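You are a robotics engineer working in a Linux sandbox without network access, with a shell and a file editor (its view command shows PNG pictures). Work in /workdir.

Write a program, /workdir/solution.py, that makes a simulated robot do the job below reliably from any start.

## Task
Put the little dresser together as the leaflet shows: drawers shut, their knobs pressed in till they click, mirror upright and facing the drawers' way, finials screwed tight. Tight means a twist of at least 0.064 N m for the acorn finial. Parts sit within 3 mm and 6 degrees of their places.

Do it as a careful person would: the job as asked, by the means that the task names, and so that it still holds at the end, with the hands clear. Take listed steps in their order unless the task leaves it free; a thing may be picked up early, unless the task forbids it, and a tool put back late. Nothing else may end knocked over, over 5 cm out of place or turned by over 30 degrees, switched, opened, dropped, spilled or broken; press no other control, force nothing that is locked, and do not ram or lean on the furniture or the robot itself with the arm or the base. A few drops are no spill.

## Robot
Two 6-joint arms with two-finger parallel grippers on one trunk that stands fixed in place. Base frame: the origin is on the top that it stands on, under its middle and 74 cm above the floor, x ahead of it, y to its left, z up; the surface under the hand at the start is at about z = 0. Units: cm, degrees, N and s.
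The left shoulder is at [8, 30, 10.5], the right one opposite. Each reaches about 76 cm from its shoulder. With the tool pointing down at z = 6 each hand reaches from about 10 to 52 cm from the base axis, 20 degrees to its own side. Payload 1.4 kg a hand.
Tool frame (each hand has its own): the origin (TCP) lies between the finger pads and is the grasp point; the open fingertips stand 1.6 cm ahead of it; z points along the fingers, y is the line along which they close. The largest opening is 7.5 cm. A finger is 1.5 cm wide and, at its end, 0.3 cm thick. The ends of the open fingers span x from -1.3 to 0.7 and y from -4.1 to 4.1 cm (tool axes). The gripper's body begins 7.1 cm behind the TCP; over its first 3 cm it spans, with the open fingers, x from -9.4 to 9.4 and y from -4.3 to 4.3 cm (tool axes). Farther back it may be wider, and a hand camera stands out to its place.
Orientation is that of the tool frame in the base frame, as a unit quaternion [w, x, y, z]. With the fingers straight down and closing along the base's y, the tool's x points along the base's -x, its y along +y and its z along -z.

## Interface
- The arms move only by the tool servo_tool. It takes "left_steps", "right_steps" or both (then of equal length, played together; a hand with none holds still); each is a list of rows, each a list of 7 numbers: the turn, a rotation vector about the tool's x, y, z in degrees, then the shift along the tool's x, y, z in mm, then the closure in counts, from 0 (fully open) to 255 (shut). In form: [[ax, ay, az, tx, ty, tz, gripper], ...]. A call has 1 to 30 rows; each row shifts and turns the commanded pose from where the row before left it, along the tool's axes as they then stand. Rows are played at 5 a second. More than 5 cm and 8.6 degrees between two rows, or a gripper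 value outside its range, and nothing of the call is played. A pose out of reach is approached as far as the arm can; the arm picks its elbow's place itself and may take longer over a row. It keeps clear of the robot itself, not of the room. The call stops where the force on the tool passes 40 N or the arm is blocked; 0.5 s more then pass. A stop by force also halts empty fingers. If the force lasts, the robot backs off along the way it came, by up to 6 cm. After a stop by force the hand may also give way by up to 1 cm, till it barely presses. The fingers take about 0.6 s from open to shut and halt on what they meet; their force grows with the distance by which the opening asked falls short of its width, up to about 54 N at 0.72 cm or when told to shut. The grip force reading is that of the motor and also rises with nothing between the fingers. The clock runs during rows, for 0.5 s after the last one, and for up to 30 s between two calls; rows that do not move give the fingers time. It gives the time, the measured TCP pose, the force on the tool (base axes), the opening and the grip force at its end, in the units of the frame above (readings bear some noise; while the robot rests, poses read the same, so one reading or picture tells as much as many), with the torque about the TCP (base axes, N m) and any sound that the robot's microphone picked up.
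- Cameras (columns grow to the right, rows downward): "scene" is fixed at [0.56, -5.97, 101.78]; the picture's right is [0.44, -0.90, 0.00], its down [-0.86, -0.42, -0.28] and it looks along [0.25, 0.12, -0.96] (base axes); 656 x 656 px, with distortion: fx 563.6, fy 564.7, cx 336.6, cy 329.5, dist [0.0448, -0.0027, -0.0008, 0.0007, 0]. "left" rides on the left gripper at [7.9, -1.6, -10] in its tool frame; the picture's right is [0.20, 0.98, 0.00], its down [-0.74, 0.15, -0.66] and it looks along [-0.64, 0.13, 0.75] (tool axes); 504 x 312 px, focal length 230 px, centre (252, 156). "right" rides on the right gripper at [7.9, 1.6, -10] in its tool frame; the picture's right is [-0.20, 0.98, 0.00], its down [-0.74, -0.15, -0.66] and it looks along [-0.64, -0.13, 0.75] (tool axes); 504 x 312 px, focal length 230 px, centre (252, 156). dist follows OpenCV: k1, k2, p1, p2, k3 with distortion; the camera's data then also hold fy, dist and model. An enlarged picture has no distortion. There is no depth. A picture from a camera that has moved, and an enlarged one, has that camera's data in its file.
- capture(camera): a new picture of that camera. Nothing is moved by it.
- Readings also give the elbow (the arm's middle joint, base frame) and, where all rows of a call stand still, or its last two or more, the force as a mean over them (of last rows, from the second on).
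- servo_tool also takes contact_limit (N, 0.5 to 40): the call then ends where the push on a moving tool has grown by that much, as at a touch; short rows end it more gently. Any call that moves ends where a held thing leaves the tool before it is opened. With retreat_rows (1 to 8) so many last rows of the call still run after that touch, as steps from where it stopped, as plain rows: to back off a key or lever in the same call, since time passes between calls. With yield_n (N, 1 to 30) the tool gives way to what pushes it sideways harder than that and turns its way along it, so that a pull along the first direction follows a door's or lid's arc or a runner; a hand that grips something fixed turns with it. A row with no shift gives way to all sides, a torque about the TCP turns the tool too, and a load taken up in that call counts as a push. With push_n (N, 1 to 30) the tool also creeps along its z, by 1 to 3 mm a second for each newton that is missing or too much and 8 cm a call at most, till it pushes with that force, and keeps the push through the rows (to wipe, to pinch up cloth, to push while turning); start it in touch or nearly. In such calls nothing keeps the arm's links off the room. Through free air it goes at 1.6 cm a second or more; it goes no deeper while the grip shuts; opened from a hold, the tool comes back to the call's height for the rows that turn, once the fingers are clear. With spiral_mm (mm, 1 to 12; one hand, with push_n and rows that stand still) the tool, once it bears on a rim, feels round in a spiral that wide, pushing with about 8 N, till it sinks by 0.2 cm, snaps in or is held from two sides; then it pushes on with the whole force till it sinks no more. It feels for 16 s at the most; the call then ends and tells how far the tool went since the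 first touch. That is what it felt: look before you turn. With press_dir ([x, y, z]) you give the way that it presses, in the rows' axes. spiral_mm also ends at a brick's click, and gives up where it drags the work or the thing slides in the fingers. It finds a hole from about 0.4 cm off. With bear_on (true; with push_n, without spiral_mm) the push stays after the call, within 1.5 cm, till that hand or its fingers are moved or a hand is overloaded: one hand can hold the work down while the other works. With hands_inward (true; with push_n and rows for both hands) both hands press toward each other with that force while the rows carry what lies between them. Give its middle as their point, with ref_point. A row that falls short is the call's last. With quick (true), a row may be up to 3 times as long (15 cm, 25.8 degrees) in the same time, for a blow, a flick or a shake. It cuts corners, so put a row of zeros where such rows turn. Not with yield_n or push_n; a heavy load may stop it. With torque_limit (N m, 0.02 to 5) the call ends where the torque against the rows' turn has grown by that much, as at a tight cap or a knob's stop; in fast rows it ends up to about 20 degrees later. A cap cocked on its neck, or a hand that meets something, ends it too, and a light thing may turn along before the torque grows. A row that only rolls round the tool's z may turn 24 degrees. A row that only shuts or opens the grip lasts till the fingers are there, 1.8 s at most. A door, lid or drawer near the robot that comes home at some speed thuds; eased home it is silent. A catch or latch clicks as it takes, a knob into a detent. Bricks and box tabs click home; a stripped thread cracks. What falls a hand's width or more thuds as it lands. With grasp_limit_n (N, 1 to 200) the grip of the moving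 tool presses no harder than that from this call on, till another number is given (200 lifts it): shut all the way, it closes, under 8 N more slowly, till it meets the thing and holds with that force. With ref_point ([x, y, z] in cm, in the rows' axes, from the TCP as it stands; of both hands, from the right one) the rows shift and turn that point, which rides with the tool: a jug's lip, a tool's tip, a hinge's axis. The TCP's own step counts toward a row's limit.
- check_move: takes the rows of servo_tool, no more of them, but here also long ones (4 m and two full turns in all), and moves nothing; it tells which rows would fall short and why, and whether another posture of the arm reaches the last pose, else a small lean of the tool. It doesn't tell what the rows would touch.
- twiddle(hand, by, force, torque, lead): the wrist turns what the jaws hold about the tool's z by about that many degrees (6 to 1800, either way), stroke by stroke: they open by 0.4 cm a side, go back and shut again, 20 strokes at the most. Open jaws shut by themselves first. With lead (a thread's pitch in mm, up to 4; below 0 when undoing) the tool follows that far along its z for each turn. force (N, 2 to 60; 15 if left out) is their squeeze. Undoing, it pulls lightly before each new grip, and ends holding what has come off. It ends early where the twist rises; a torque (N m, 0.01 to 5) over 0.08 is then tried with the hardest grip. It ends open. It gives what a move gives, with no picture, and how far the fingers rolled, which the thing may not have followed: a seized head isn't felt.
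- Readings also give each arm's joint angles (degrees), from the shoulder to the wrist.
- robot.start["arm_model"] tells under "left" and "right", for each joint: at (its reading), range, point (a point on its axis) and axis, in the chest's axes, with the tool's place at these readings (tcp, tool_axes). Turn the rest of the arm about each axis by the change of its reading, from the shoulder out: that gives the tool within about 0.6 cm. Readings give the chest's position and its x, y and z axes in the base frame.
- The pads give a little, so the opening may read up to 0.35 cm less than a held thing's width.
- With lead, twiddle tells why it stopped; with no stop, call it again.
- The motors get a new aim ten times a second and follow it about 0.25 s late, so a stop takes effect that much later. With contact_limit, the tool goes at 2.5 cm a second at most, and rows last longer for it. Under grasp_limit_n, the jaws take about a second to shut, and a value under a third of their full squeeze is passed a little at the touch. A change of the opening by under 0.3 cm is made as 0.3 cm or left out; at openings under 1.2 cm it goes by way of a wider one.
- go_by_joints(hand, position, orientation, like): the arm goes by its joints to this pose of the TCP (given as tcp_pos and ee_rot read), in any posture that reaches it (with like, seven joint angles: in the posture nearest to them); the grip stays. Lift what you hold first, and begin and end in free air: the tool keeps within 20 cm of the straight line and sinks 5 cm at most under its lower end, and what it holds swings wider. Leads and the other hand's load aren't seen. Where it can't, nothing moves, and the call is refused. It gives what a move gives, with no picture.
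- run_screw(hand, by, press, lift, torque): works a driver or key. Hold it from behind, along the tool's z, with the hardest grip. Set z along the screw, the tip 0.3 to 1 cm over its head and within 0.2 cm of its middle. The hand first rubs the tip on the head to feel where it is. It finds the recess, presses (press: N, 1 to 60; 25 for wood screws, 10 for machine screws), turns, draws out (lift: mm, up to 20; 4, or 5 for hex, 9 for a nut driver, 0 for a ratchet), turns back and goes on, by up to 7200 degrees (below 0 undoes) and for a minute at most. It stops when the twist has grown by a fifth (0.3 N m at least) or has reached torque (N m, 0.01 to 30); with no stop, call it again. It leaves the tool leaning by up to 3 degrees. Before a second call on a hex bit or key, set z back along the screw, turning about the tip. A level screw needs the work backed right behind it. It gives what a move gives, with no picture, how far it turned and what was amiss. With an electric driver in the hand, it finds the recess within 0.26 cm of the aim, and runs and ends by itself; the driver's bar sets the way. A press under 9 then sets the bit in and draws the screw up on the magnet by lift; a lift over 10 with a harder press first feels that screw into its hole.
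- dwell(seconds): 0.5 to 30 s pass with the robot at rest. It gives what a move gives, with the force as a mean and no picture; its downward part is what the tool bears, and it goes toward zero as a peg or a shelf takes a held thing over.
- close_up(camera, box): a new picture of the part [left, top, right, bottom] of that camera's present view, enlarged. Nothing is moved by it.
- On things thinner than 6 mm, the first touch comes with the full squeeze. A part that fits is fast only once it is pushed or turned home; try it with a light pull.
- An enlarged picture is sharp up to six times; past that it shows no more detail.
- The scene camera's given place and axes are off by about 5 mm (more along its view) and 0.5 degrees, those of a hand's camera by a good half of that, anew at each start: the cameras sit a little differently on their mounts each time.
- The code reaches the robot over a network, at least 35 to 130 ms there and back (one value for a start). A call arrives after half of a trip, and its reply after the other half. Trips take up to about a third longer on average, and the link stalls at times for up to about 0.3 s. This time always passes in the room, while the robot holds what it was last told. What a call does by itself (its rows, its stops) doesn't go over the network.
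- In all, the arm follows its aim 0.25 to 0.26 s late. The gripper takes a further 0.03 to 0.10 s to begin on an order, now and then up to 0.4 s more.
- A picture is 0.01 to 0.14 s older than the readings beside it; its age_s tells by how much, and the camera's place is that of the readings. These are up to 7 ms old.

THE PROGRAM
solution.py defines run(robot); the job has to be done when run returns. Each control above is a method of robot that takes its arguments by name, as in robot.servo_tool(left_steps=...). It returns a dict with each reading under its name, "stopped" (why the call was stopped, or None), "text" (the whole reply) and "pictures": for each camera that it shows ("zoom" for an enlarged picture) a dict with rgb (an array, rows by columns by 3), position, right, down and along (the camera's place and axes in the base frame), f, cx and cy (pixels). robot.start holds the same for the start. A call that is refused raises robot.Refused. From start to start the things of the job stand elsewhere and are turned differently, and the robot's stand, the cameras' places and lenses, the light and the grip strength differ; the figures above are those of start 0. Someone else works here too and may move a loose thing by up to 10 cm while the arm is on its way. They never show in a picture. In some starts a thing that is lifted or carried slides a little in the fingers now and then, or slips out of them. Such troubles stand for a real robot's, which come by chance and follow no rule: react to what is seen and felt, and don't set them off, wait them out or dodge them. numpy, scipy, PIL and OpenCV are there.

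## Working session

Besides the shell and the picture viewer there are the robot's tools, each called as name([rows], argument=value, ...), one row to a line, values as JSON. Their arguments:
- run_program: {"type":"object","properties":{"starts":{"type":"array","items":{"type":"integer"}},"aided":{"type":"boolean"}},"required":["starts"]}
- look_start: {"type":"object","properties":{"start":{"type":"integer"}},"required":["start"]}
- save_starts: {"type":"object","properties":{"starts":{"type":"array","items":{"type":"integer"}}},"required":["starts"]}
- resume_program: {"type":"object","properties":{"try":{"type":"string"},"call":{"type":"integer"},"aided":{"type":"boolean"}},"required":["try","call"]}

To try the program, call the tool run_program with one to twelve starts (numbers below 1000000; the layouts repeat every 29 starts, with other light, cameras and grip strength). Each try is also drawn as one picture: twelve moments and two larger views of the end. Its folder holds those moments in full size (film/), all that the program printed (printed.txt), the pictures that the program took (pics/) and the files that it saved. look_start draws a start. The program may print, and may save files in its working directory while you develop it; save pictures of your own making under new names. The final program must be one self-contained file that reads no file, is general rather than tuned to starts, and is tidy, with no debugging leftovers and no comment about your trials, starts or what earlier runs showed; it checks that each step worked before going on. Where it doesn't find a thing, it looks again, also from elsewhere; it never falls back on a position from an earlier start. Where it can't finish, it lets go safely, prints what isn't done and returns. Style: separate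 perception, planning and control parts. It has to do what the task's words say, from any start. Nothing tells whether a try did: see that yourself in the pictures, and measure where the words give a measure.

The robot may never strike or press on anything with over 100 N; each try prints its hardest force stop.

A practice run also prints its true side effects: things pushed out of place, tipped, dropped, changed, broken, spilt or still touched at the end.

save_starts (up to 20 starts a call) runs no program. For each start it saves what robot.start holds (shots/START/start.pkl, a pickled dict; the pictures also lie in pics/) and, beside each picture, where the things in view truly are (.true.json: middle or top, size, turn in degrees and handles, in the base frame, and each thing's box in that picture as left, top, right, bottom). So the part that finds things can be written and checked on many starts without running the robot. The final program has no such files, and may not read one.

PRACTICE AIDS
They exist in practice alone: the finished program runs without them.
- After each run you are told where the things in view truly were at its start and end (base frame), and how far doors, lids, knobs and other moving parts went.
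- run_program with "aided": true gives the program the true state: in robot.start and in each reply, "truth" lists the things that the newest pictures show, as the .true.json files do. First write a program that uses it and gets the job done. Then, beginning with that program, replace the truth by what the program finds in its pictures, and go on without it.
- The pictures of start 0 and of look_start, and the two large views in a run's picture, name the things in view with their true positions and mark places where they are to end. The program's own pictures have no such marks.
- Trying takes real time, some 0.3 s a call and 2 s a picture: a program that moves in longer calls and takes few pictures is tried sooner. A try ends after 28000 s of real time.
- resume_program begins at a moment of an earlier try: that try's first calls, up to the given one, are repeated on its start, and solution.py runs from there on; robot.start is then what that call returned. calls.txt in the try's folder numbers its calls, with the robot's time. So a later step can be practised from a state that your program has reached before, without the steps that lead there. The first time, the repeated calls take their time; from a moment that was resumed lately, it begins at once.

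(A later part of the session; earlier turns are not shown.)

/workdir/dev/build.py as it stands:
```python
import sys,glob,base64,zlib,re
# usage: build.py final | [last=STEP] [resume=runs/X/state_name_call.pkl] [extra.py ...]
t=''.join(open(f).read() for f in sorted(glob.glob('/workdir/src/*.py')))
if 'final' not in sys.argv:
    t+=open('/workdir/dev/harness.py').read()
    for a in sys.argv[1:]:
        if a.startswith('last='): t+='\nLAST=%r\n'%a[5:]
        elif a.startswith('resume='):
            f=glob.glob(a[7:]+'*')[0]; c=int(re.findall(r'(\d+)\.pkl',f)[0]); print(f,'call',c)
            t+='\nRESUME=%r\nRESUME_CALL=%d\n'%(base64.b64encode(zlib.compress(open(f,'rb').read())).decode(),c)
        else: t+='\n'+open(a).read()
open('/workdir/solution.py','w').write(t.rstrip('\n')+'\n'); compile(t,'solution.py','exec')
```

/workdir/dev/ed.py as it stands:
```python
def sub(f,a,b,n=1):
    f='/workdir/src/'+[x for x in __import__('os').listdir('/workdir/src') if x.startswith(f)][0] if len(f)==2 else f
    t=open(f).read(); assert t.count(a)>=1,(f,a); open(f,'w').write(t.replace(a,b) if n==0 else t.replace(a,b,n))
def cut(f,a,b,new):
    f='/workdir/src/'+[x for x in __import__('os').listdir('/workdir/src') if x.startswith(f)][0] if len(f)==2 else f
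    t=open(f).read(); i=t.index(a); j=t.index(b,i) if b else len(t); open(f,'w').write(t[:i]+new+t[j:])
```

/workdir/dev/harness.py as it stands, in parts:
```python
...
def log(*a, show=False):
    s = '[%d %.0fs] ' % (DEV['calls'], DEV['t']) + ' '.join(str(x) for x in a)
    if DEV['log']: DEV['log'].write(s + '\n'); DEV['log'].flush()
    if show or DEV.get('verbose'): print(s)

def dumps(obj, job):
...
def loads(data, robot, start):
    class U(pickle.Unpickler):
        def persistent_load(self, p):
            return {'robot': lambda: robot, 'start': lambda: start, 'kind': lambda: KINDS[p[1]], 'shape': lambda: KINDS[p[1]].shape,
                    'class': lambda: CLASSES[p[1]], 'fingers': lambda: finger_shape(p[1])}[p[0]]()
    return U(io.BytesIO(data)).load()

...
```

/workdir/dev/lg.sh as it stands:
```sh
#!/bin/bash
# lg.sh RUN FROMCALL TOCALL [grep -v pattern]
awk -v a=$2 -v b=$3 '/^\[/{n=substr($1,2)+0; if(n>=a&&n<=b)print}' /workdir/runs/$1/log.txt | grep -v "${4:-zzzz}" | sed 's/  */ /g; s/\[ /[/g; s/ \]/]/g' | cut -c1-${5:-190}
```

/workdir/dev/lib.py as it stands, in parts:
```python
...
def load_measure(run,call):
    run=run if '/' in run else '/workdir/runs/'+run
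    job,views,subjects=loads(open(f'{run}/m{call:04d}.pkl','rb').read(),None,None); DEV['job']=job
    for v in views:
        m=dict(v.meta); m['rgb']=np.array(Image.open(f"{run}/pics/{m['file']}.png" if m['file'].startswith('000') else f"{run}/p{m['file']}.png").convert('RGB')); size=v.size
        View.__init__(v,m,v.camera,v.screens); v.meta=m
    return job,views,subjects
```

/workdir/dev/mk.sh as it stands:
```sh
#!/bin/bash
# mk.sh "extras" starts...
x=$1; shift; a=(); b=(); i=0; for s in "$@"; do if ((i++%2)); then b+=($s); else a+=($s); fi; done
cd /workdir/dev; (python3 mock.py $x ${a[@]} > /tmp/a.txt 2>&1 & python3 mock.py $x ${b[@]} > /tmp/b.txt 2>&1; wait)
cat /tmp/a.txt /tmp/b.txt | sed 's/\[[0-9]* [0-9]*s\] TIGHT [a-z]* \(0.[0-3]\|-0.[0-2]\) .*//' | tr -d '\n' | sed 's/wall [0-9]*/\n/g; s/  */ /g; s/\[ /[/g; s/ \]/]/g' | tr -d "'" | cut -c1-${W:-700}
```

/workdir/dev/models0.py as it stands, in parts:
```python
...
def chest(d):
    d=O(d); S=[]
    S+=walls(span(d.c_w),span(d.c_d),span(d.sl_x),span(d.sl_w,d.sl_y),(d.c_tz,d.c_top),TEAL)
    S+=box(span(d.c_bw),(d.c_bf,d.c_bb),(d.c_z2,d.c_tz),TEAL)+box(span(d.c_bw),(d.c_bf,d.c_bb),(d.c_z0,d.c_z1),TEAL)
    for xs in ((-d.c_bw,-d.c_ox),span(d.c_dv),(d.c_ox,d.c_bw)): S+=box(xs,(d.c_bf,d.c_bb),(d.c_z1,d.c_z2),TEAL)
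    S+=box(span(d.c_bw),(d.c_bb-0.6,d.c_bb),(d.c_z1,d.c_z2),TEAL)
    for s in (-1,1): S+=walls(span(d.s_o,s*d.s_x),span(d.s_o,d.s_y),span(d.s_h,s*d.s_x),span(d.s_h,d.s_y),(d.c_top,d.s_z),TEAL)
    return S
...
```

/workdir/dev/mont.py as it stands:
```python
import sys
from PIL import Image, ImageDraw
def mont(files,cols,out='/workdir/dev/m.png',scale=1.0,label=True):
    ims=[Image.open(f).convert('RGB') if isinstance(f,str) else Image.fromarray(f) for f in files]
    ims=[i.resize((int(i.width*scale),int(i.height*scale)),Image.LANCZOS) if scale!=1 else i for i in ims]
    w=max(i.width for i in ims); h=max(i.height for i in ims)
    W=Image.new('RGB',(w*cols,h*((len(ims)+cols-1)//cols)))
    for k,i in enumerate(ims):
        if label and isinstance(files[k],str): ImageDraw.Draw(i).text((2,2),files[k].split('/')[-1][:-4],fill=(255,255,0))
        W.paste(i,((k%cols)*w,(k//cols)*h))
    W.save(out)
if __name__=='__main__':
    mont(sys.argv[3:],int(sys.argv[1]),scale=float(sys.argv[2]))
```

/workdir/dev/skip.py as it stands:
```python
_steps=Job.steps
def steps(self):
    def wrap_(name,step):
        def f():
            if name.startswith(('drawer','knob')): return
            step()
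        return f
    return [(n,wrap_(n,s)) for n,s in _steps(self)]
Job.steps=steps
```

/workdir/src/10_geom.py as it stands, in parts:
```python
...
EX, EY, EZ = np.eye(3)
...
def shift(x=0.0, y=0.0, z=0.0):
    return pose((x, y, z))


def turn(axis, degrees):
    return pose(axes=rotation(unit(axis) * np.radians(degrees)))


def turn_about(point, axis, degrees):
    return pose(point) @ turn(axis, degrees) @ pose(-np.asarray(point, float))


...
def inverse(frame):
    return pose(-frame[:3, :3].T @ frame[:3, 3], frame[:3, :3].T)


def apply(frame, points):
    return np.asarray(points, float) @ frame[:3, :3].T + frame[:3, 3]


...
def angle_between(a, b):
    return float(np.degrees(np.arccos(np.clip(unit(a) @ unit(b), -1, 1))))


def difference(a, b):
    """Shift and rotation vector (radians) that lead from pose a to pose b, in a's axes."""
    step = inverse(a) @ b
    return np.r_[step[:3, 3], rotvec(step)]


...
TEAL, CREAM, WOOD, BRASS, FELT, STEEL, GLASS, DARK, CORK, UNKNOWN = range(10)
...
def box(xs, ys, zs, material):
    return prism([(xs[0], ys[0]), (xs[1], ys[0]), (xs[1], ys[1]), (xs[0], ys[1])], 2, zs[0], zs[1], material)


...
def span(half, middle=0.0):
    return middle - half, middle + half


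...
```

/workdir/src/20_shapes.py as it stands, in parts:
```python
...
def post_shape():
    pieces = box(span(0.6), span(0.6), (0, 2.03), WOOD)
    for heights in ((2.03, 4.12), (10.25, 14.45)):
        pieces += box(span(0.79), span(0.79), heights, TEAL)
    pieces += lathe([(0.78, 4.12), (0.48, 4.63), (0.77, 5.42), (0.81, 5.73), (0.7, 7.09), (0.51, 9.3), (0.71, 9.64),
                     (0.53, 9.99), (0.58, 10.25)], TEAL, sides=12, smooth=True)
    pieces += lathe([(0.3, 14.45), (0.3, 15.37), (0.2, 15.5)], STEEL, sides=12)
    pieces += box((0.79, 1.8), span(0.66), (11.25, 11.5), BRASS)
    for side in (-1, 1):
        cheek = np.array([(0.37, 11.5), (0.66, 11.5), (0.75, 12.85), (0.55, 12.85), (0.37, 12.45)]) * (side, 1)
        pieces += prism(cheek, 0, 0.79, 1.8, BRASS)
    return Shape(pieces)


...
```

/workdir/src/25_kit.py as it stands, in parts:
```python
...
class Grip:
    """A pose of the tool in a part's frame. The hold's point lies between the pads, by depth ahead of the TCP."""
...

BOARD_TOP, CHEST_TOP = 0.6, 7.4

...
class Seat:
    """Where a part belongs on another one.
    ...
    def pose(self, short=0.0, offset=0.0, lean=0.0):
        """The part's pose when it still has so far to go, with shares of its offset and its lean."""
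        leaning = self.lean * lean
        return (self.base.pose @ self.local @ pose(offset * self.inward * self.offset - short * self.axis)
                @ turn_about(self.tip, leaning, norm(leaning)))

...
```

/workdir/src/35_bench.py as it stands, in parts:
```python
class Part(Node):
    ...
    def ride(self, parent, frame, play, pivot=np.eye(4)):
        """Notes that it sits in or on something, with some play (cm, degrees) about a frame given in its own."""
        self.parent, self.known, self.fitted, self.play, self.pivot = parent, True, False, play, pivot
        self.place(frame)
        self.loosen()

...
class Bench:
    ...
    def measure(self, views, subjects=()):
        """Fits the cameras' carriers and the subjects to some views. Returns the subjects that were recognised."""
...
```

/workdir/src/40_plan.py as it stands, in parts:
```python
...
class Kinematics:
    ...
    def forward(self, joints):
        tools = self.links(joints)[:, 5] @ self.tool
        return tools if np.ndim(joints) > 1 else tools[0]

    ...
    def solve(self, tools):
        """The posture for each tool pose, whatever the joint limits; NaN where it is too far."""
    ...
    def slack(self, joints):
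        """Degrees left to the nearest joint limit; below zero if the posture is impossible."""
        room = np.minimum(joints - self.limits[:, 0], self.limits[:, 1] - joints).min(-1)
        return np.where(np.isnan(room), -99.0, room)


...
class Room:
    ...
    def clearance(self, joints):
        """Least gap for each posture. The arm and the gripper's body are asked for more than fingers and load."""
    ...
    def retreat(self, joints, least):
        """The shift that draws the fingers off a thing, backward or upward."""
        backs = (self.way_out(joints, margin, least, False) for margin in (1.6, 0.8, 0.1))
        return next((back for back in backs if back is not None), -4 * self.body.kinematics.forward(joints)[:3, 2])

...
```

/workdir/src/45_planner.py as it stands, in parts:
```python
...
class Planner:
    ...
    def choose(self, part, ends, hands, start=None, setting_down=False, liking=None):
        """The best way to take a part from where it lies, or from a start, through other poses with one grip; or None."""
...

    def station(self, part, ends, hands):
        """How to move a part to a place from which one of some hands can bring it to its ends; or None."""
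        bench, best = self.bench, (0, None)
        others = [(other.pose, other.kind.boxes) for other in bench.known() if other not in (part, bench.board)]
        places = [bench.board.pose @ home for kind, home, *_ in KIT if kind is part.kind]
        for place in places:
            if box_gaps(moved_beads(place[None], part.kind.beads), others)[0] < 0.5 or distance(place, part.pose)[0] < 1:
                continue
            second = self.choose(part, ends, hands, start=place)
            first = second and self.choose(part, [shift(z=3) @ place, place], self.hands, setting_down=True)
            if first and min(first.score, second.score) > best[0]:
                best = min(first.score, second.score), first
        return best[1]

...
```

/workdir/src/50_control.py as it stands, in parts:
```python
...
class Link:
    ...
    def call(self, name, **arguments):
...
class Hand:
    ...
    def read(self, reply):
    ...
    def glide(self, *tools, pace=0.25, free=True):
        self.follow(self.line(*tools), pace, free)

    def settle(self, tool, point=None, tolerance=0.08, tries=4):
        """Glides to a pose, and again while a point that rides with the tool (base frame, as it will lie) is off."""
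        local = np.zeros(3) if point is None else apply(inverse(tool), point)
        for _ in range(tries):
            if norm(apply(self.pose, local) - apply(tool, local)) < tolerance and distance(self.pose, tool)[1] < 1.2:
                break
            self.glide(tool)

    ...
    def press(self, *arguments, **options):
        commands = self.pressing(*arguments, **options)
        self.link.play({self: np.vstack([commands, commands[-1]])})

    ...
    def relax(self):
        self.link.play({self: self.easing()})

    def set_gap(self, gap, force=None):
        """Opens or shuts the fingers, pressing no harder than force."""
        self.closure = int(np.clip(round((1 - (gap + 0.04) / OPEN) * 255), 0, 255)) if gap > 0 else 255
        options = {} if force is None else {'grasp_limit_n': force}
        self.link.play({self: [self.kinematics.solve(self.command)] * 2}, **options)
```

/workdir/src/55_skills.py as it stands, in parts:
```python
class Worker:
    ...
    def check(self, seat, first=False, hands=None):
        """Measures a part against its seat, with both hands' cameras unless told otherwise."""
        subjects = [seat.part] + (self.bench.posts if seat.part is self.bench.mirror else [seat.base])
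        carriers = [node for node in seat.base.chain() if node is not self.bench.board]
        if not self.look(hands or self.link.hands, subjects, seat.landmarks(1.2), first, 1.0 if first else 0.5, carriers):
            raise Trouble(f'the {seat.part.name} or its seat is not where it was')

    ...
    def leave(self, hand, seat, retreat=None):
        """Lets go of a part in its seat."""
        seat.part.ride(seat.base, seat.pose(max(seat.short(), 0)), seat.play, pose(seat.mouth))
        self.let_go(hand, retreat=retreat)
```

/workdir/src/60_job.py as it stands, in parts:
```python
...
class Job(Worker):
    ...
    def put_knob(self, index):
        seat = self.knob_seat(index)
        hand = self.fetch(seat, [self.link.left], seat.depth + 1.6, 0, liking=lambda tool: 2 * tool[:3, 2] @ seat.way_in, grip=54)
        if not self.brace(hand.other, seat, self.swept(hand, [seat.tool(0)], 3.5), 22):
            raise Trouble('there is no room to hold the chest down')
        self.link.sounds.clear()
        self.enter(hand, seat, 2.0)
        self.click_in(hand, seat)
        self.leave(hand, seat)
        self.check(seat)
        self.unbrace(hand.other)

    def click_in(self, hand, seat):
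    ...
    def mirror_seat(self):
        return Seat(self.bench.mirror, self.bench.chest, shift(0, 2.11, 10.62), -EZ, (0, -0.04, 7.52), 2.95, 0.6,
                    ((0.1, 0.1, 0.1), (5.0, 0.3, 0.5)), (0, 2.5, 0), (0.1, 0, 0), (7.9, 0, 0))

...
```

resume_program(try="030_start11", call=223)

```text
start 11: the program ran to its end; ended at 531 s after 118 calls; force stops 0; side effects: none; picture: runs/031_start11/film.png
truly, at the start (base frame, cm): little teal chest middle [31.7, 1.9, 4.9], turned -85.0 degrees; little drawer middle [24.8, 21.9, 2.8], turned -85.0 degrees; little drawer middle [38.2, 23.0, 2.8], turned -85.0 degrees; scalloped rail middle [33.0, -21.6, 2.4], turned -85.0 degrees; mirror post middle [25.6, -16.7, 8.4], turned -85.0 degrees; mirror post middle [26.7, -21.7, 8.3], turned 95.0 degrees; arched mirror middle [41.0, -20.9, 7.8], turned -85.0 degrees; brass drawer knob middle [23.2, 32.9, 2.4], turned -85.0 degrees; brass drawer knob middle [31.2, 33.5, 2.4], turned -85.0 degrees; acorn finial middle [21.8, -22.6, 1.8], turned 131.0 degrees; acorn finial middle [35.1, -37.5, 1.2], turned -5.0 degrees; yellow t-shirt middle [63.9, 15.6, 3.5], its own corners (two of the hem, then the upper outer ends) [[66.3, 9.6, 0.1], [61.6, 14.7, 0.1], [65.0, 26.2, 0.1], [67.8, 18.0, 0.1]], the middle of its top edge [66.0, 17.2, 7.7], 17% lying open; dresser project board middle [33.5, 2.1, 1.4], turned -85.0 degrees; dresser leaflet middle [63.0, -19.0, 13.3], turned -90.0 degrees
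truly, at the end (base frame, cm): little teal chest middle [34.4, 2.2, 4.9], turned -84.0 degrees; little drawer middle [24.8, 21.9, 2.8], turned -85.0 degrees; little drawer middle [38.2, 23.0, 2.8], turned -85.0 degrees; scalloped rail middle [36.5, 2.5, 8.9], turned -84.0 degrees; mirror post middle [35.7, 10.7, 15.0], turned -84.0 degrees; mirror post middle [37.3, -5.9, 15.0], turned 96.0 degrees; arched mirror middle [36.4, 2.3, 18.6], turned -84.0 degrees; brass drawer knob middle [23.2, 32.8, 2.4], turned -85.0 degrees; brass drawer knob middle [31.2, 33.5, 2.4], turned -85.0 degrees; acorn finial middle [35.1, -37.5, 1.2], turned -5.0 degrees; dresser project board middle [33.5, 2.0, 1.4], turned -85.0 degrees; yellow t-shirt middle [63.9, 15.6, 3.5], its own corners (two of the hem, then the upper outer ends) [[66.3, 9.6, 0.1], [61.6, 14.7, 0.1], [65.0, 26.2, 0.1], [67.8, 18.0, 0.1]], the middle of its top edge [66.0, 17.2, 7.7], 17% lying open; dresser leaflet middle [63.0, -19.0, 13.3], turned -90.0 degrees
[341 531s] end pics 71 cpu 15 wall 305
```

```bash
cd /workdir; dev/lg.sh 031_start11 290 341 'travel\|glide\|measure' 150; cd dev; python3 - <<'E'
from lib import *
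fs=sorted(glob.glob('/workdir/runs/031_start11/p2[23]*.png'))[:4]; print(fs)
a=np.array(Image.open(fs[0]).convert('RGB')); b=np.array(Image.open(fs[2]).convert('RGB'))
mont([a,cv2.resize(b,None,fx=1.6,fy=1.6,interpolation=cv2.INTER_CUBIC)],2,'/workdir/dev/m.png')
E
```

```text
[290 487s] check mirror in 1.32 tip 1.32 aside [-0.04 0.04 -0.] turn [0.2 -0. 0.2]
[292 495s] press right [0. 0. -2.] (0.05, 12) moved [-0.07 -0.35 -0.17] turned [-0.5 0.4 0.]
[294 495s] check mirror in 2.89 tip 2.90 aside [0.09 -0.12 -0.] turn [-0.2 0.1 0.]
[295 498s] press right [0. 0. -6.] (0.05, 12) moved [0.05 -0.05 -0.14] turned [-0.4 0.8 0.1]
[297 498s] check mirror in 2.69 tip 2.66 aside [0.15 -0.05 0.] turn [-0. -0.2 -0.]
[298 502s] press right [0. 0. -12.] (0.05, 12) moved [0.09 0.13 -0.07] turned [0.3 0.6 0.2]
[300 502s] check mirror in 2.71 tip 2.69 aside [0.14 0. 0.] turn [-0.5 -0.2 0.1]
[301 506s] press right [0. 0. -20.] (0.05, 12) moved [-0.05 -0. -0.09] turned [0.1 1. 0.1]
[303 506s] check mirror in 2.73 tip 2.72 aside [0.11 0.04 0.] turn [-1.2 -0.1 0.2]
[304 509s] press right [0. 0. -28.] (0.05, 12) moved [-0.03 0.1 -0.68] turned [-0.2 1.7 0.2]
[306 509s] check mirror in 2.74 tip 2.72 aside [0.14 -0.01 0.] turn [-0.5 -0.1 0.1]
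[309 512s] check mirror in 2.73 tip 2.72 aside [0.13 0.01 0.] turn [-0.9 -0.1 0.]
[310 514s] gap right 1.7 None -> 1.78 0.0
[314 514s] check mirror in 2.72 tip 2.71 aside [0.13 -0.01 0.] turn [-3.5 -0.1 0.]
[318 514s] check mirror in 2.72 tip 2.71 aside [0.13 0.01 0.] turn [-3.8 -0.1 0.]
[319 517s] gap right 2.4 None -> 2.48 0.1
[323 517s] check mirror in 2.71 tip 2.71 aside [0.13 0.01 -0.] turn [-6.3 -0. 0.3]
[327 517s] check mirror in 2.72 tip 2.72 aside [0.13 0.03 0.] turn [-6.3 -0. 0.5]
[328 520s] gap right 4.0 None -> 4.07 0.0
[332 520s] check mirror in 2.73 tip 2.73 aside [0.12 0.05 -0.] turn [-6.3 -0. 0.5]
[336 520s] check mirror in 2.73 tip 2.73 aside [0.12 0.07 -0.] turn [-6.4 -0. 0.5]
[341 531s] check mirror in 2.75 tip 2.74 aside [0.1 0.11 0.] turn [-6.4 -0.1 0.3]
[341 531s] end pics 71 cpu 15 wall 305
['/workdir/runs/031_start11/p227_zoom.png', '/workdir/runs/031_start11/p229_right.png', '/workdir/runs/031_start11/p230_zoom.png', '/workdir/runs/031_start11/p231_zoom.png']
```

View /workdir/dev/m.png

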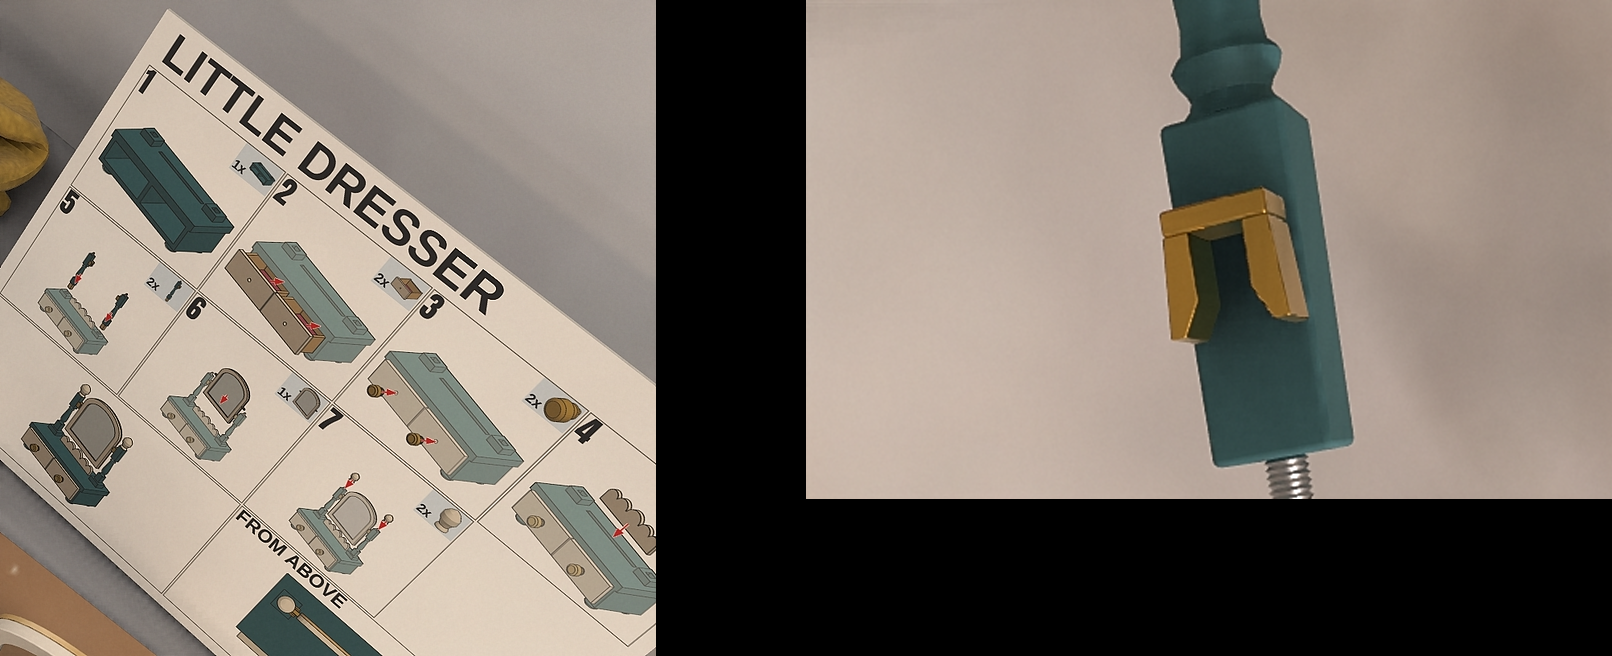

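```bash
cd /workdir/dev; cat > mkstate.py <<'E'
from lib import *
# mkstate.py RUN CALL STEP_INDEX : state after the measure at that call
run,c,i=sys.argv[1],int(sys.argv[2]),int(sys.argv[3])
job,views,subs=load_measure(run,c); job.bench.measure(views,subs)
_,_,t,start=loads(open(glob.glob(f'/workdir/runs/{run}/state_*')[0],'rb').read(),None,None)
class R: pass
job.link.robot=R(); job.bench.start={}
open(f'/workdir/runs/{run}/state_at_{c}.pkl','wb').write(dumps((job,i,t,start),job))
E
python3 mkstate.py 031_start11 303 9; cat > e.py <<'E'
from ed import *
sub('60',"shift(0, 2.11, 10.62), -EZ, (0, -0.04, 7.52), 2.95, 0.6,\n                    ((0.1, 0.1, 0.1), (5.0, 0.3, 0.5))","shift(0, 2.11, 10.84), -EZ, (0, -0.04, 7.52), 2.73, 0.6,\n                    ((0.1, 0.08, 0.05), (9.0, 0.3, 0.4))")
E
python3 e.py; cat > x.py <<'E'
def put_mirror(self):
    B=self.bench; hand=self.link.right; seat=self.mirror_seat(); m=B.mirror
    local=m.local.copy(); play=m.play; piv=m.pivot
    for k,(tilt,push) in enumerate(((1,0.5),(4,0.5),(4,0.0),(8,0.0))):
        back=B.chest.pose[:3,1]; pin=apply(seat.pose(),(0,-0.04,7.78))
        tool=turn_about(pin,B.chest.pose[:3,0],tilt)@seat.pose()@inverse(m.local)
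        log('TRY',tilt,push)
        hand.press(pose(0.1*back*(push>0))@tool,-2*EZ+push*back,pin,0,12); self.check(seat)
        tool=hand.pose; held=m.local.copy()
        m.ride(seat.base, m.pose, ((0.1, 0.1, 0.1), (12.0, 0.3, 0.5)), pose((0,-0.04,7.78))); hand.load=None
        hand.relax()
        for g in (1.7,2.1,2.6,3.6): hand.set_gap(g)
        self.check(seat); self.check(seat)
        self.link.call('dwell',seconds=30); self.check(seat)
        hand.settle(m.pose@inverse(held)); hand.set_gap(0,20); m.ride(hand.node,m.pose,play,piv); hand.load=m; self.check(seat)
Job.put_mirror=put_mirror
E
cd ..; python3 dev/build.py resume=runs/031_start11/state_at_303 dev/x.py
```

```text
runs/031_start11/state_at_303.pkl call 303
```

resume_program(try="031_start11", call=303)

```text
start 11: the program ran to its end; ended at 710 s after 88 calls; force stops 0; side effects: mini mirror is still touched; picture: runs/032_start11/film.png
truly, at the start (base frame, cm): little teal chest middle [31.7, 1.9, 4.9], turned -85.0 degrees; little drawer middle [24.8, 21.9, 2.8], turned -85.0 degrees; little drawer middle [38.2, 23.0, 2.8], turned -85.0 degrees; scalloped rail middle [33.0, -21.6, 2.4], turned -85.0 degrees; mirror post middle [25.6, -16.7, 8.4], turned -85.0 degrees; mirror post middle [26.7, -21.7, 8.3], turned 95.0 degrees; arched mirror middle [41.0, -20.9, 7.8], turned -85.0 degrees; brass drawer knob middle [23.2, 32.9, 2.4], turned -85.0 degrees; brass drawer knob middle [31.2, 33.5, 2.4], turned -85.0 degrees; acorn finial middle [21.8, -22.6, 1.8], turned 131.0 degrees; acorn finial middle [35.1, -37.5, 1.2], turned -5.0 degrees; yellow t-shirt middle [63.9, 15.6, 3.5], its own corners (two of the hem, then the upper outer ends) [[66.3, 9.6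, 0.1], [61.6, 14.7, 0.1], [65.0, 26.2, 0.1], [67.8, 18.0, 0.1]], the middle of its top edge [66.0, 17.2, 7.7], 17% lying open; dresser project board middle [33.5, 2.1, 1.4], turned -85.0 degrees; dresser leaflet middle [63.0, -19.0, 13.3], turned -90.0 degrees
truly, at the end (base frame, cm): little teal chest middle [34.4, 2.2, 4.9], turned -84.0 degrees; little drawer middle [24.8, 21.9, 2.8], turned -85.0 degrees; little drawer middle [38.2, 23.0, 2.8], turned -85.0 degrees; scalloped rail middle [36.5, 2.5, 8.9], turned -84.0 degrees; mirror post middle [35.7, 10.7, 15.0], turned -84.0 degrees; mirror post middle [37.6, -5.9, 15.0], turned 96.0 degrees; arched mirror middle [36.7, 2.3, 18.6], turned -83.0 degrees; brass drawer knob middle [23.2, 32.8, 2.4], turned -85.0 degrees; brass drawer knob middle [31.2, 33.5, 2.4], turned -85.0 degrees; acorn finial middle [21.8, -22.6, 1.8], turned 131.0 degrees; acorn finial middle [35.1, -37.5, 1.2], turned -5.0 degrees; dresser project board middle [33.5, 2.0, 1.4], turned -85.0 degrees; yellow t-shirt middle [63.9, 15.6, 3.5], its own corners (two of the hem, then the upper outer ends) [[66.3, 9.6, 0.1], [61.6, 14.7, 0.1], [65.0, 26.2, 0.1], [67.8, 18.0, 0.1]], the middle of its top edge [66.0, 17.2, 7.7], 17% lying open; dresser leaflet middle [63.0, -19.0, 13.3], turned -90.0 degrees
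[391 710s] end pics 40 cpu 8 wall 275
```

```bash
cd /workdir; dev/lg.sh 032_start11 290 999 'travel\|glide\|measure\|gap\|press' 150
```

```text
[303 382s] == mirror
[303 382s] TRY 1 0.5
[306 509s] check mirror in 2.71 tip 2.68 aside [0.15 0.02 0.] turn [0.5 -0.2 0.3]
[313 516s] check mirror in 2.68 tip 2.65 aside [0.15 0.02 -0.] turn [-3.3 -0.2 0.2]
[315 516s] check mirror in 2.67 tip 2.65 aside [0.15 0. -0.] turn [-3.6 -0.2 0.3]
[318 547s] check mirror in 2.66 tip 2.64 aside [0.15 0.01 0.] turn [-3.7 -0.2 0.3]
[325 556s] check mirror in 2.72 tip 2.71 aside [0.14 0.05 -0.] turn [-3.4 -0.1 0.6]
[325 556s] TRY 4 0.5
[328 560s] check mirror in 2.72 tip 2.69 aside [0.11 0.38 -0.] turn [3.5 -0.2 -0.3]
[335 566s] check mirror in 2.78 tip 2.76 aside [0.1 0.23 -0.] turn [-5.6 -0.1 -0.1]
[337 566s] check mirror in 2.76 tip 2.75 aside [0.09 0.19 0.] turn [-5.6 -0.1 0.1]
[340 598s] check mirror in 2.75 tip 2.74 aside [0.09 0.16 -0.] turn [-5.6 -0. 0.2]
[347 607s] check mirror in 2.77 tip 2.78 aside [0.1 0.19 -0.] turn [-6. 0. 0.]
[347 607s] TRY 4 0.0
[350 611s] check mirror in 2.75 tip 2.71 aside [0.08 0.16 0.] turn [4.2 -0.3 -0.1]
[357 617s] check mirror in 2.79 tip 2.76 aside [0.07 0.11 -0.] turn [-4.2 -0.2 -0.]
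[359 617s] check mirror in 2.75 tip 2.73 aside [0.07 0.1 -0.] turn [-5.1 -0.2 0.]
[362 649s] check mirror in 2.76 tip 2.73 aside [0.06 0.12 -0.] turn [-5.1 -0.2 -0.]
[369 659s] check mirror in 2.80 tip 2.77 aside [0.07 0.11 0.] turn [-5.4 -0.2 -1.2]
[369 659s] TRY 8 0.0
[372 662s] check mirror in 2.74 tip 2.63 aside [0.35 0.17 0.] turn [7.2 -0.8 -0.6]
[379 668s] check mirror in 2.79 tip 2.70 aside [0.25 0.14 0.] turn [-2.5 -0.7 -0.5]
[381 668s] check mirror in 2.77 tip 2.70 aside [0.18 0.15 -0.] turn [-2.8 -0.5 -0.4]
[384 700s] check mirror in 2.74 tip 2.70 aside [0.14 0.13 0.] turn [-2.8 -0.3 -0.3]
[391 710s] check mirror in 2.76 tip 2.73 aside [0.08 0.2 0.] turn [-2.1 -0.2 -0.9]
[391 710s] end pics 40 cpu 8 wall 275
```

```bash
cd /workdir/dev; cat > e.py <<'E'
from ed import *
sub('60','''        self.leave(hand, seat)
        self.check(seat)

    def pass_between(''','''        self.set_upright(hand, seat)

    def set_upright(self, hand, seat):
        """Lets go of the hung mirror. It rolls back on its pins till they meet the cradles' cheeks, so it starts leaning forward."""
        mirror, lean = seat.part, 7.0
        for tries_left in range(4, -1, -1):
            held, play, pivot, pin = mirror.local, mirror.play, mirror.pivot, apply(seat.pose(), MIRROR_PINS)
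            hand.press(turn_about(pin, seat.pose()[:3, 0], lean) @ seat.tool(0), 2 * seat.way_in, pin, rows=12)
            hand.relax()
            hand.load = None
            mirror.ride(seat.base, seat.pose(), seat.play, pose(MIRROR_PINS))
            for gap in (1.7, 2.2, 2.8, 3.6, 4.6):
                hand.set_gap(gap)
            self.check(seat, first=True)
            hand.glide(mirror.pose @ inverse(held))
            self.check(seat)
            if abs(self.mirror_lean()) < 3.2 or not tries_left:
                break
            lean = float(np.clip(lean - 0.7 * self.mirror_lean(), 2, 14))
            hand.set_gap(0, 20)
            mirror.ride(hand.node, mirror.pose, play, pivot)
            hand.load = mirror
        hand.glide(pose(self.planner.room(hand).retreat(hand.posture, 2.5)) @ hand.pose, pace=0.3)

    def mirror_lean(self):
        return np.degrees(difference(self.bench.chest.pose, self.bench.mirror.pose)[3])

    def pass_between(''')
sub('25','BOARD_TOP, CHEST_TOP = 0.6, 7.4','BOARD_TOP, CHEST_TOP, MIRROR_PINS = 0.6, 7.4, (0, -0.04, 7.78)')
sub('20','box((0.79, 1.8), span(0.66), (11.25, 11.5), BRASS)','box((0.79, 1.8), span(0.66), (11.36, 11.7), BRASS)')
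sub('20','[(0.37, 11.5), (0.66, 11.5), (0.75, 12.85), (0.55, 12.85), (0.37, 12.45)]','[(0.32, 11.7), (0.66, 11.7), (0.75, 12.85), (0.55, 12.85), (0.32, 12.45)]')
sub('45','    def station(self','''    def swing(self, hand, part, frame, tools, gap):
        """The widest clockwise swing about a turned part at a pose, with one of some grips: the tool's poses in its frame."""
        room, best = self.room(hand, gap, without=[part], alone=True), []
        for tool in tools:
            poses = np.array([turn(EZ, -spin) @ tool for spin in range(0, 360, 5)])
            joints = hand.kinematics.solve(frame @ poses)
            free = (hand.kinematics.slack(joints - hand.offset) > 6) & (np.abs(joints[:, 4]) < 70)
            free[free] = room.clearance(joints[free]) > 0.3
            for start in np.flatnonzero(free & ~np.roll(free, 1)):
                count = int(np.argmin(np.roll(free, -start)))
                best = max(best, list(np.roll(poses, -start, 0)[:count]), key=len)
        return best

    def station(self''')
E
python3 e.py; cat > x.py <<'E'
def fin(self):
    B=self.bench
    for i in (0,1):
        f=B.finials[0]; seat=Seat(f,B.posts[i],shift(z=14.45),-EZ,(0,0,0),1.05,0.15,((0.05,0.05,0.3),(3,3,0)))
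        for h in self.link.hands:
            out=[]
            for tilt in (20,30,40,50,60,70,80,90):
                out.append(5*len(self.planner.swing(h,f,seat.pose(),[Grip(np.array([0,0,2.0]),EY,-tilt,0.7,2.4,0).tool],3.4)))
            print(i,h.side[0],out,end=' ')
        for f in B.finials:
            seat.part=f; c=self.planner.choose(f,[seat.pose(2.5),seat.pose(0.8)],self.link.hands)
            print('|',c and '%s %.0f>%.0f'%(c.hand.side[0],angle_between((c.start@c.grip.tool)[:3,2],-EZ),angle_between((c.end@c.grip.tool)[:3,2],-EZ)),end=' ')
_steps2=Job.steps
Job.steps=lambda self:_steps2(self)+[('fin',lambda:fin(self))]
E
cd ..; W=420 dev/mk.sh "skip.py x.py" 0 1 2 3 4 5 6 7 8 9 10 11 12 13 14 15 16 17 18 19 | sed 's/\[[0-9]* [0-9]*s\] end.*//'
```

```text
0 0 l [0, 25, 35, 40, 50, 50, 35, 30] 0 r [0, 0, 0, 10, 0, 0, 0, 0] | r 20>65 | r 15>70 1 l [0, 0, 15, 10, 0, 0, 0, 0] 1 r [0, 30, 45, 50, 60, 60, 45, 40] | r 10>75 | r 5>80 
 0 l [0, 25, 40, 45, 50, 55, 35, 30] 0 r [0, 0, 0, 10, 0, 0, 0, 0] | None | r 0>85 1 l [0, 0, 15, 10, 0, 0, 0, 0] 1 r [0, 30, 45, 50, 60, 60, 45, 40] | None | r 0>85 
 0 l [0, 20, 35, 40, 45, 45, 30, 25] 0 r [0, 0, 0, 10, 0, 0, 0, 0] | None | r 30>55 1 l [0, 0, 15, 10, 0, 0, 0, 0] 1 r [0, 30, 45, 55, 65, 65, 50, 45] | r 10>75 | r 5>80 
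 0 l [0, 20, 30, 35, 45, 45, 25, 25] 0 r [0, 0, 0, 10, 0, 0, 0, 0] | None | None 1 l [0, 0, 15, 10, 0, 0, 0, 0] 1 r [0, 35, 50, 60, 65, 70, 50, 50] | None | r 15>70 
 0 l [0, 20, 35, 40, 45, 50, 30, 25] 0 r [0, 0, 0, 10, 0, 0, 0, 0] | r 30>55 | None 1 l [0, 0, 15, 10, 0, 0, 0, 0] 1 r [0, 25, 45, 55, 60, 65, 50, 45] | r 15>70 | r 18>75 
 0 l [0, 25, 40, 45, 55, 55, 35, 35] 0 r [0, 0, 10, 10, 0, 0, 0, 0] | r 45>45 | r 5>80 1 l [0, 0, 15, 10, 0, 0, 0, 0] 1 r [0, 30, 45, 50, 60, 60, 45, 40] | r 45>45 | r 15>70 
 [20 45s] TIGHT right -0.5 [travel, take, take, fetch]0 l [0, 25, 40, 45, 50, 50, 35, 30] 0 r [0, 0, 5, 10, 0, 0, 0, 0] | None | None 1 l [0, 0, 15, 10, 0, 0, 0, 0] 1 r [0, 30, 45, 50, 60, 60, 45, 40] | r 35>35 | None 
 0 l [0, 20, 30, 35, 45, 45, 25, 25] 0 r [0, 0, 0, 10, 0, 0, 0, 0] | None | r 25>65 1 l [0, 0, 15, 10, 0, 0, 0, 0] 1 r [0, 25, 45, 55, 65, 65, 50, 50] | None | r 15>85 
 0 l [0, 25, 35, 40, 45, 50, 30, 25] 0 r [0, 0, 0, 10, 0, 0, 0, 0] | r 30>55 | None 1 l [0, 0, 15, 10, 0, 0, 0, 0] 1 r [0, 25, 45, 55, 60, 65, 50, 45] | r 30>55 | None 
 0 l [0, 25, 35, 40, 45, 50, 30, 25] 0 r [0, 0, 0, 10, 0, 0, 0, 0] | None | r 30>55 1 l [0, 0, 15, 10, 0, 0, 0, 0] 1 r [0, 25, 45, 55, 60, 65, 50, 45] | None | r 30>55 
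 0 l [0, 25, 35, 40, 50, 50, 35, 30] 0 r [0, 0, 0, 10, 0, 0, 0, 0] | r 20>65 | None 1 l [0, 0, 15, 10, 0, 0, 0, 0] 1 r [0, 30, 45, 50, 60, 60, 45, 45] | r 5>80 | None 
 0 l [0, 30, 40, 50, 55, 55, 40, 35] 0 r [0, 0, 10, 10, 0, 0, 0, 0] | r 30>55 | r 16>80 1 l [0, 0, 15, 10, 0, 0, 0, 0] 1 r [0, 25, 40, 50, 55, 55, 40, 35] | r 5>80 | None 
 0 l [0, 25, 40, 45, 55, 55, 40, 35] 0 r [0, 0, 15, 10, 0, 0, 0, 0] | r 5>80 | r 16>80 1 l [0, 0, 10, 10, 0, 0, 0, 0] 1 r [0, 30, 45, 50, 55, 60, 40, 35] | r 15>70 | r 29>60 
 0 l [0, 20, 35, 40, 45, 50, 30, 25] 0 r [0, 0, 0, 10, 0, 0, 0, 0] | None | r 30>55 1 l [0, 0, 15, 10, 0, 0, 0, 0] 1 r [0, 25, 45, 55, 60, 65, 50, 45] | None | r 30>55 
 0 l [0, 15, 30, 35, 40, 40, 25, 20] 0 r [0, 0, 0, 10, 0, 0, 0, 0] | l 25>60 | None 1 l [0, 0, 15, 10, 0, 0, 0, 0] 1 r [0, 30, 50, 60, 65, 70, 55, 50] | r 10>95 | None 
 0 l [0, 30, 45, 50, 60, 60, 40, 35] 0 r [0, 0, 0, 10, 0, 0, 0, 0] | l 25>65 | r 30>55 1 l [0, 0, 15, 10, 0, 0, 0, 0] 1 r [0, 20, 40, 45, 55, 55, 40, 35] | r 15>85 | r 5>80 
 0 l [0, 20, 35, 40, 45, 45, 30, 25] 0 r [0, 0, 0, 10, 0, 0, 0, 0] | None | None 1 l [0, 0, 15, 10, 0, 0, 0, 0] 1 r [0, 30, 45, 55, 65, 65, 50, 45] | None | r 5>80 
 0 l [0, 25, 35, 40, 45, 50, 30, 25] 0 r [0, 0, 0, 10, 0, 0, 0, 0] | r 33>55 | r 0>85 1 l [0, 0, 15, 10, 0, 0, 0, 0] 1 r [0, 25, 45, 50, 60, 65, 50, 45] | r 10>75 | r 15>70 
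 0 l [0, 25, 40, 45, 55, 55, 40, 35] 0 r [0, 0, 10, 10, 0, 0, 0, 0] | None | r 33>55 1 l [0, 0, 15, 10, 0, 0, 0, 0] 1 r [0, 30, 45, 50, 55, 60, 40, 40] | None | r 33>55 
 0 l [0, 25, 40, 45, 55, 55, 40, 35] 0 r [0, 0, 15, 10, 0, 0, 0, 0] | r 30>55 | None 1 l [0, 0, 10, 10, 0, 0, 0, 0] 1 r [0, 30, 45, 50, 60, 60, 40, 40] | r 25>60 | None 
```

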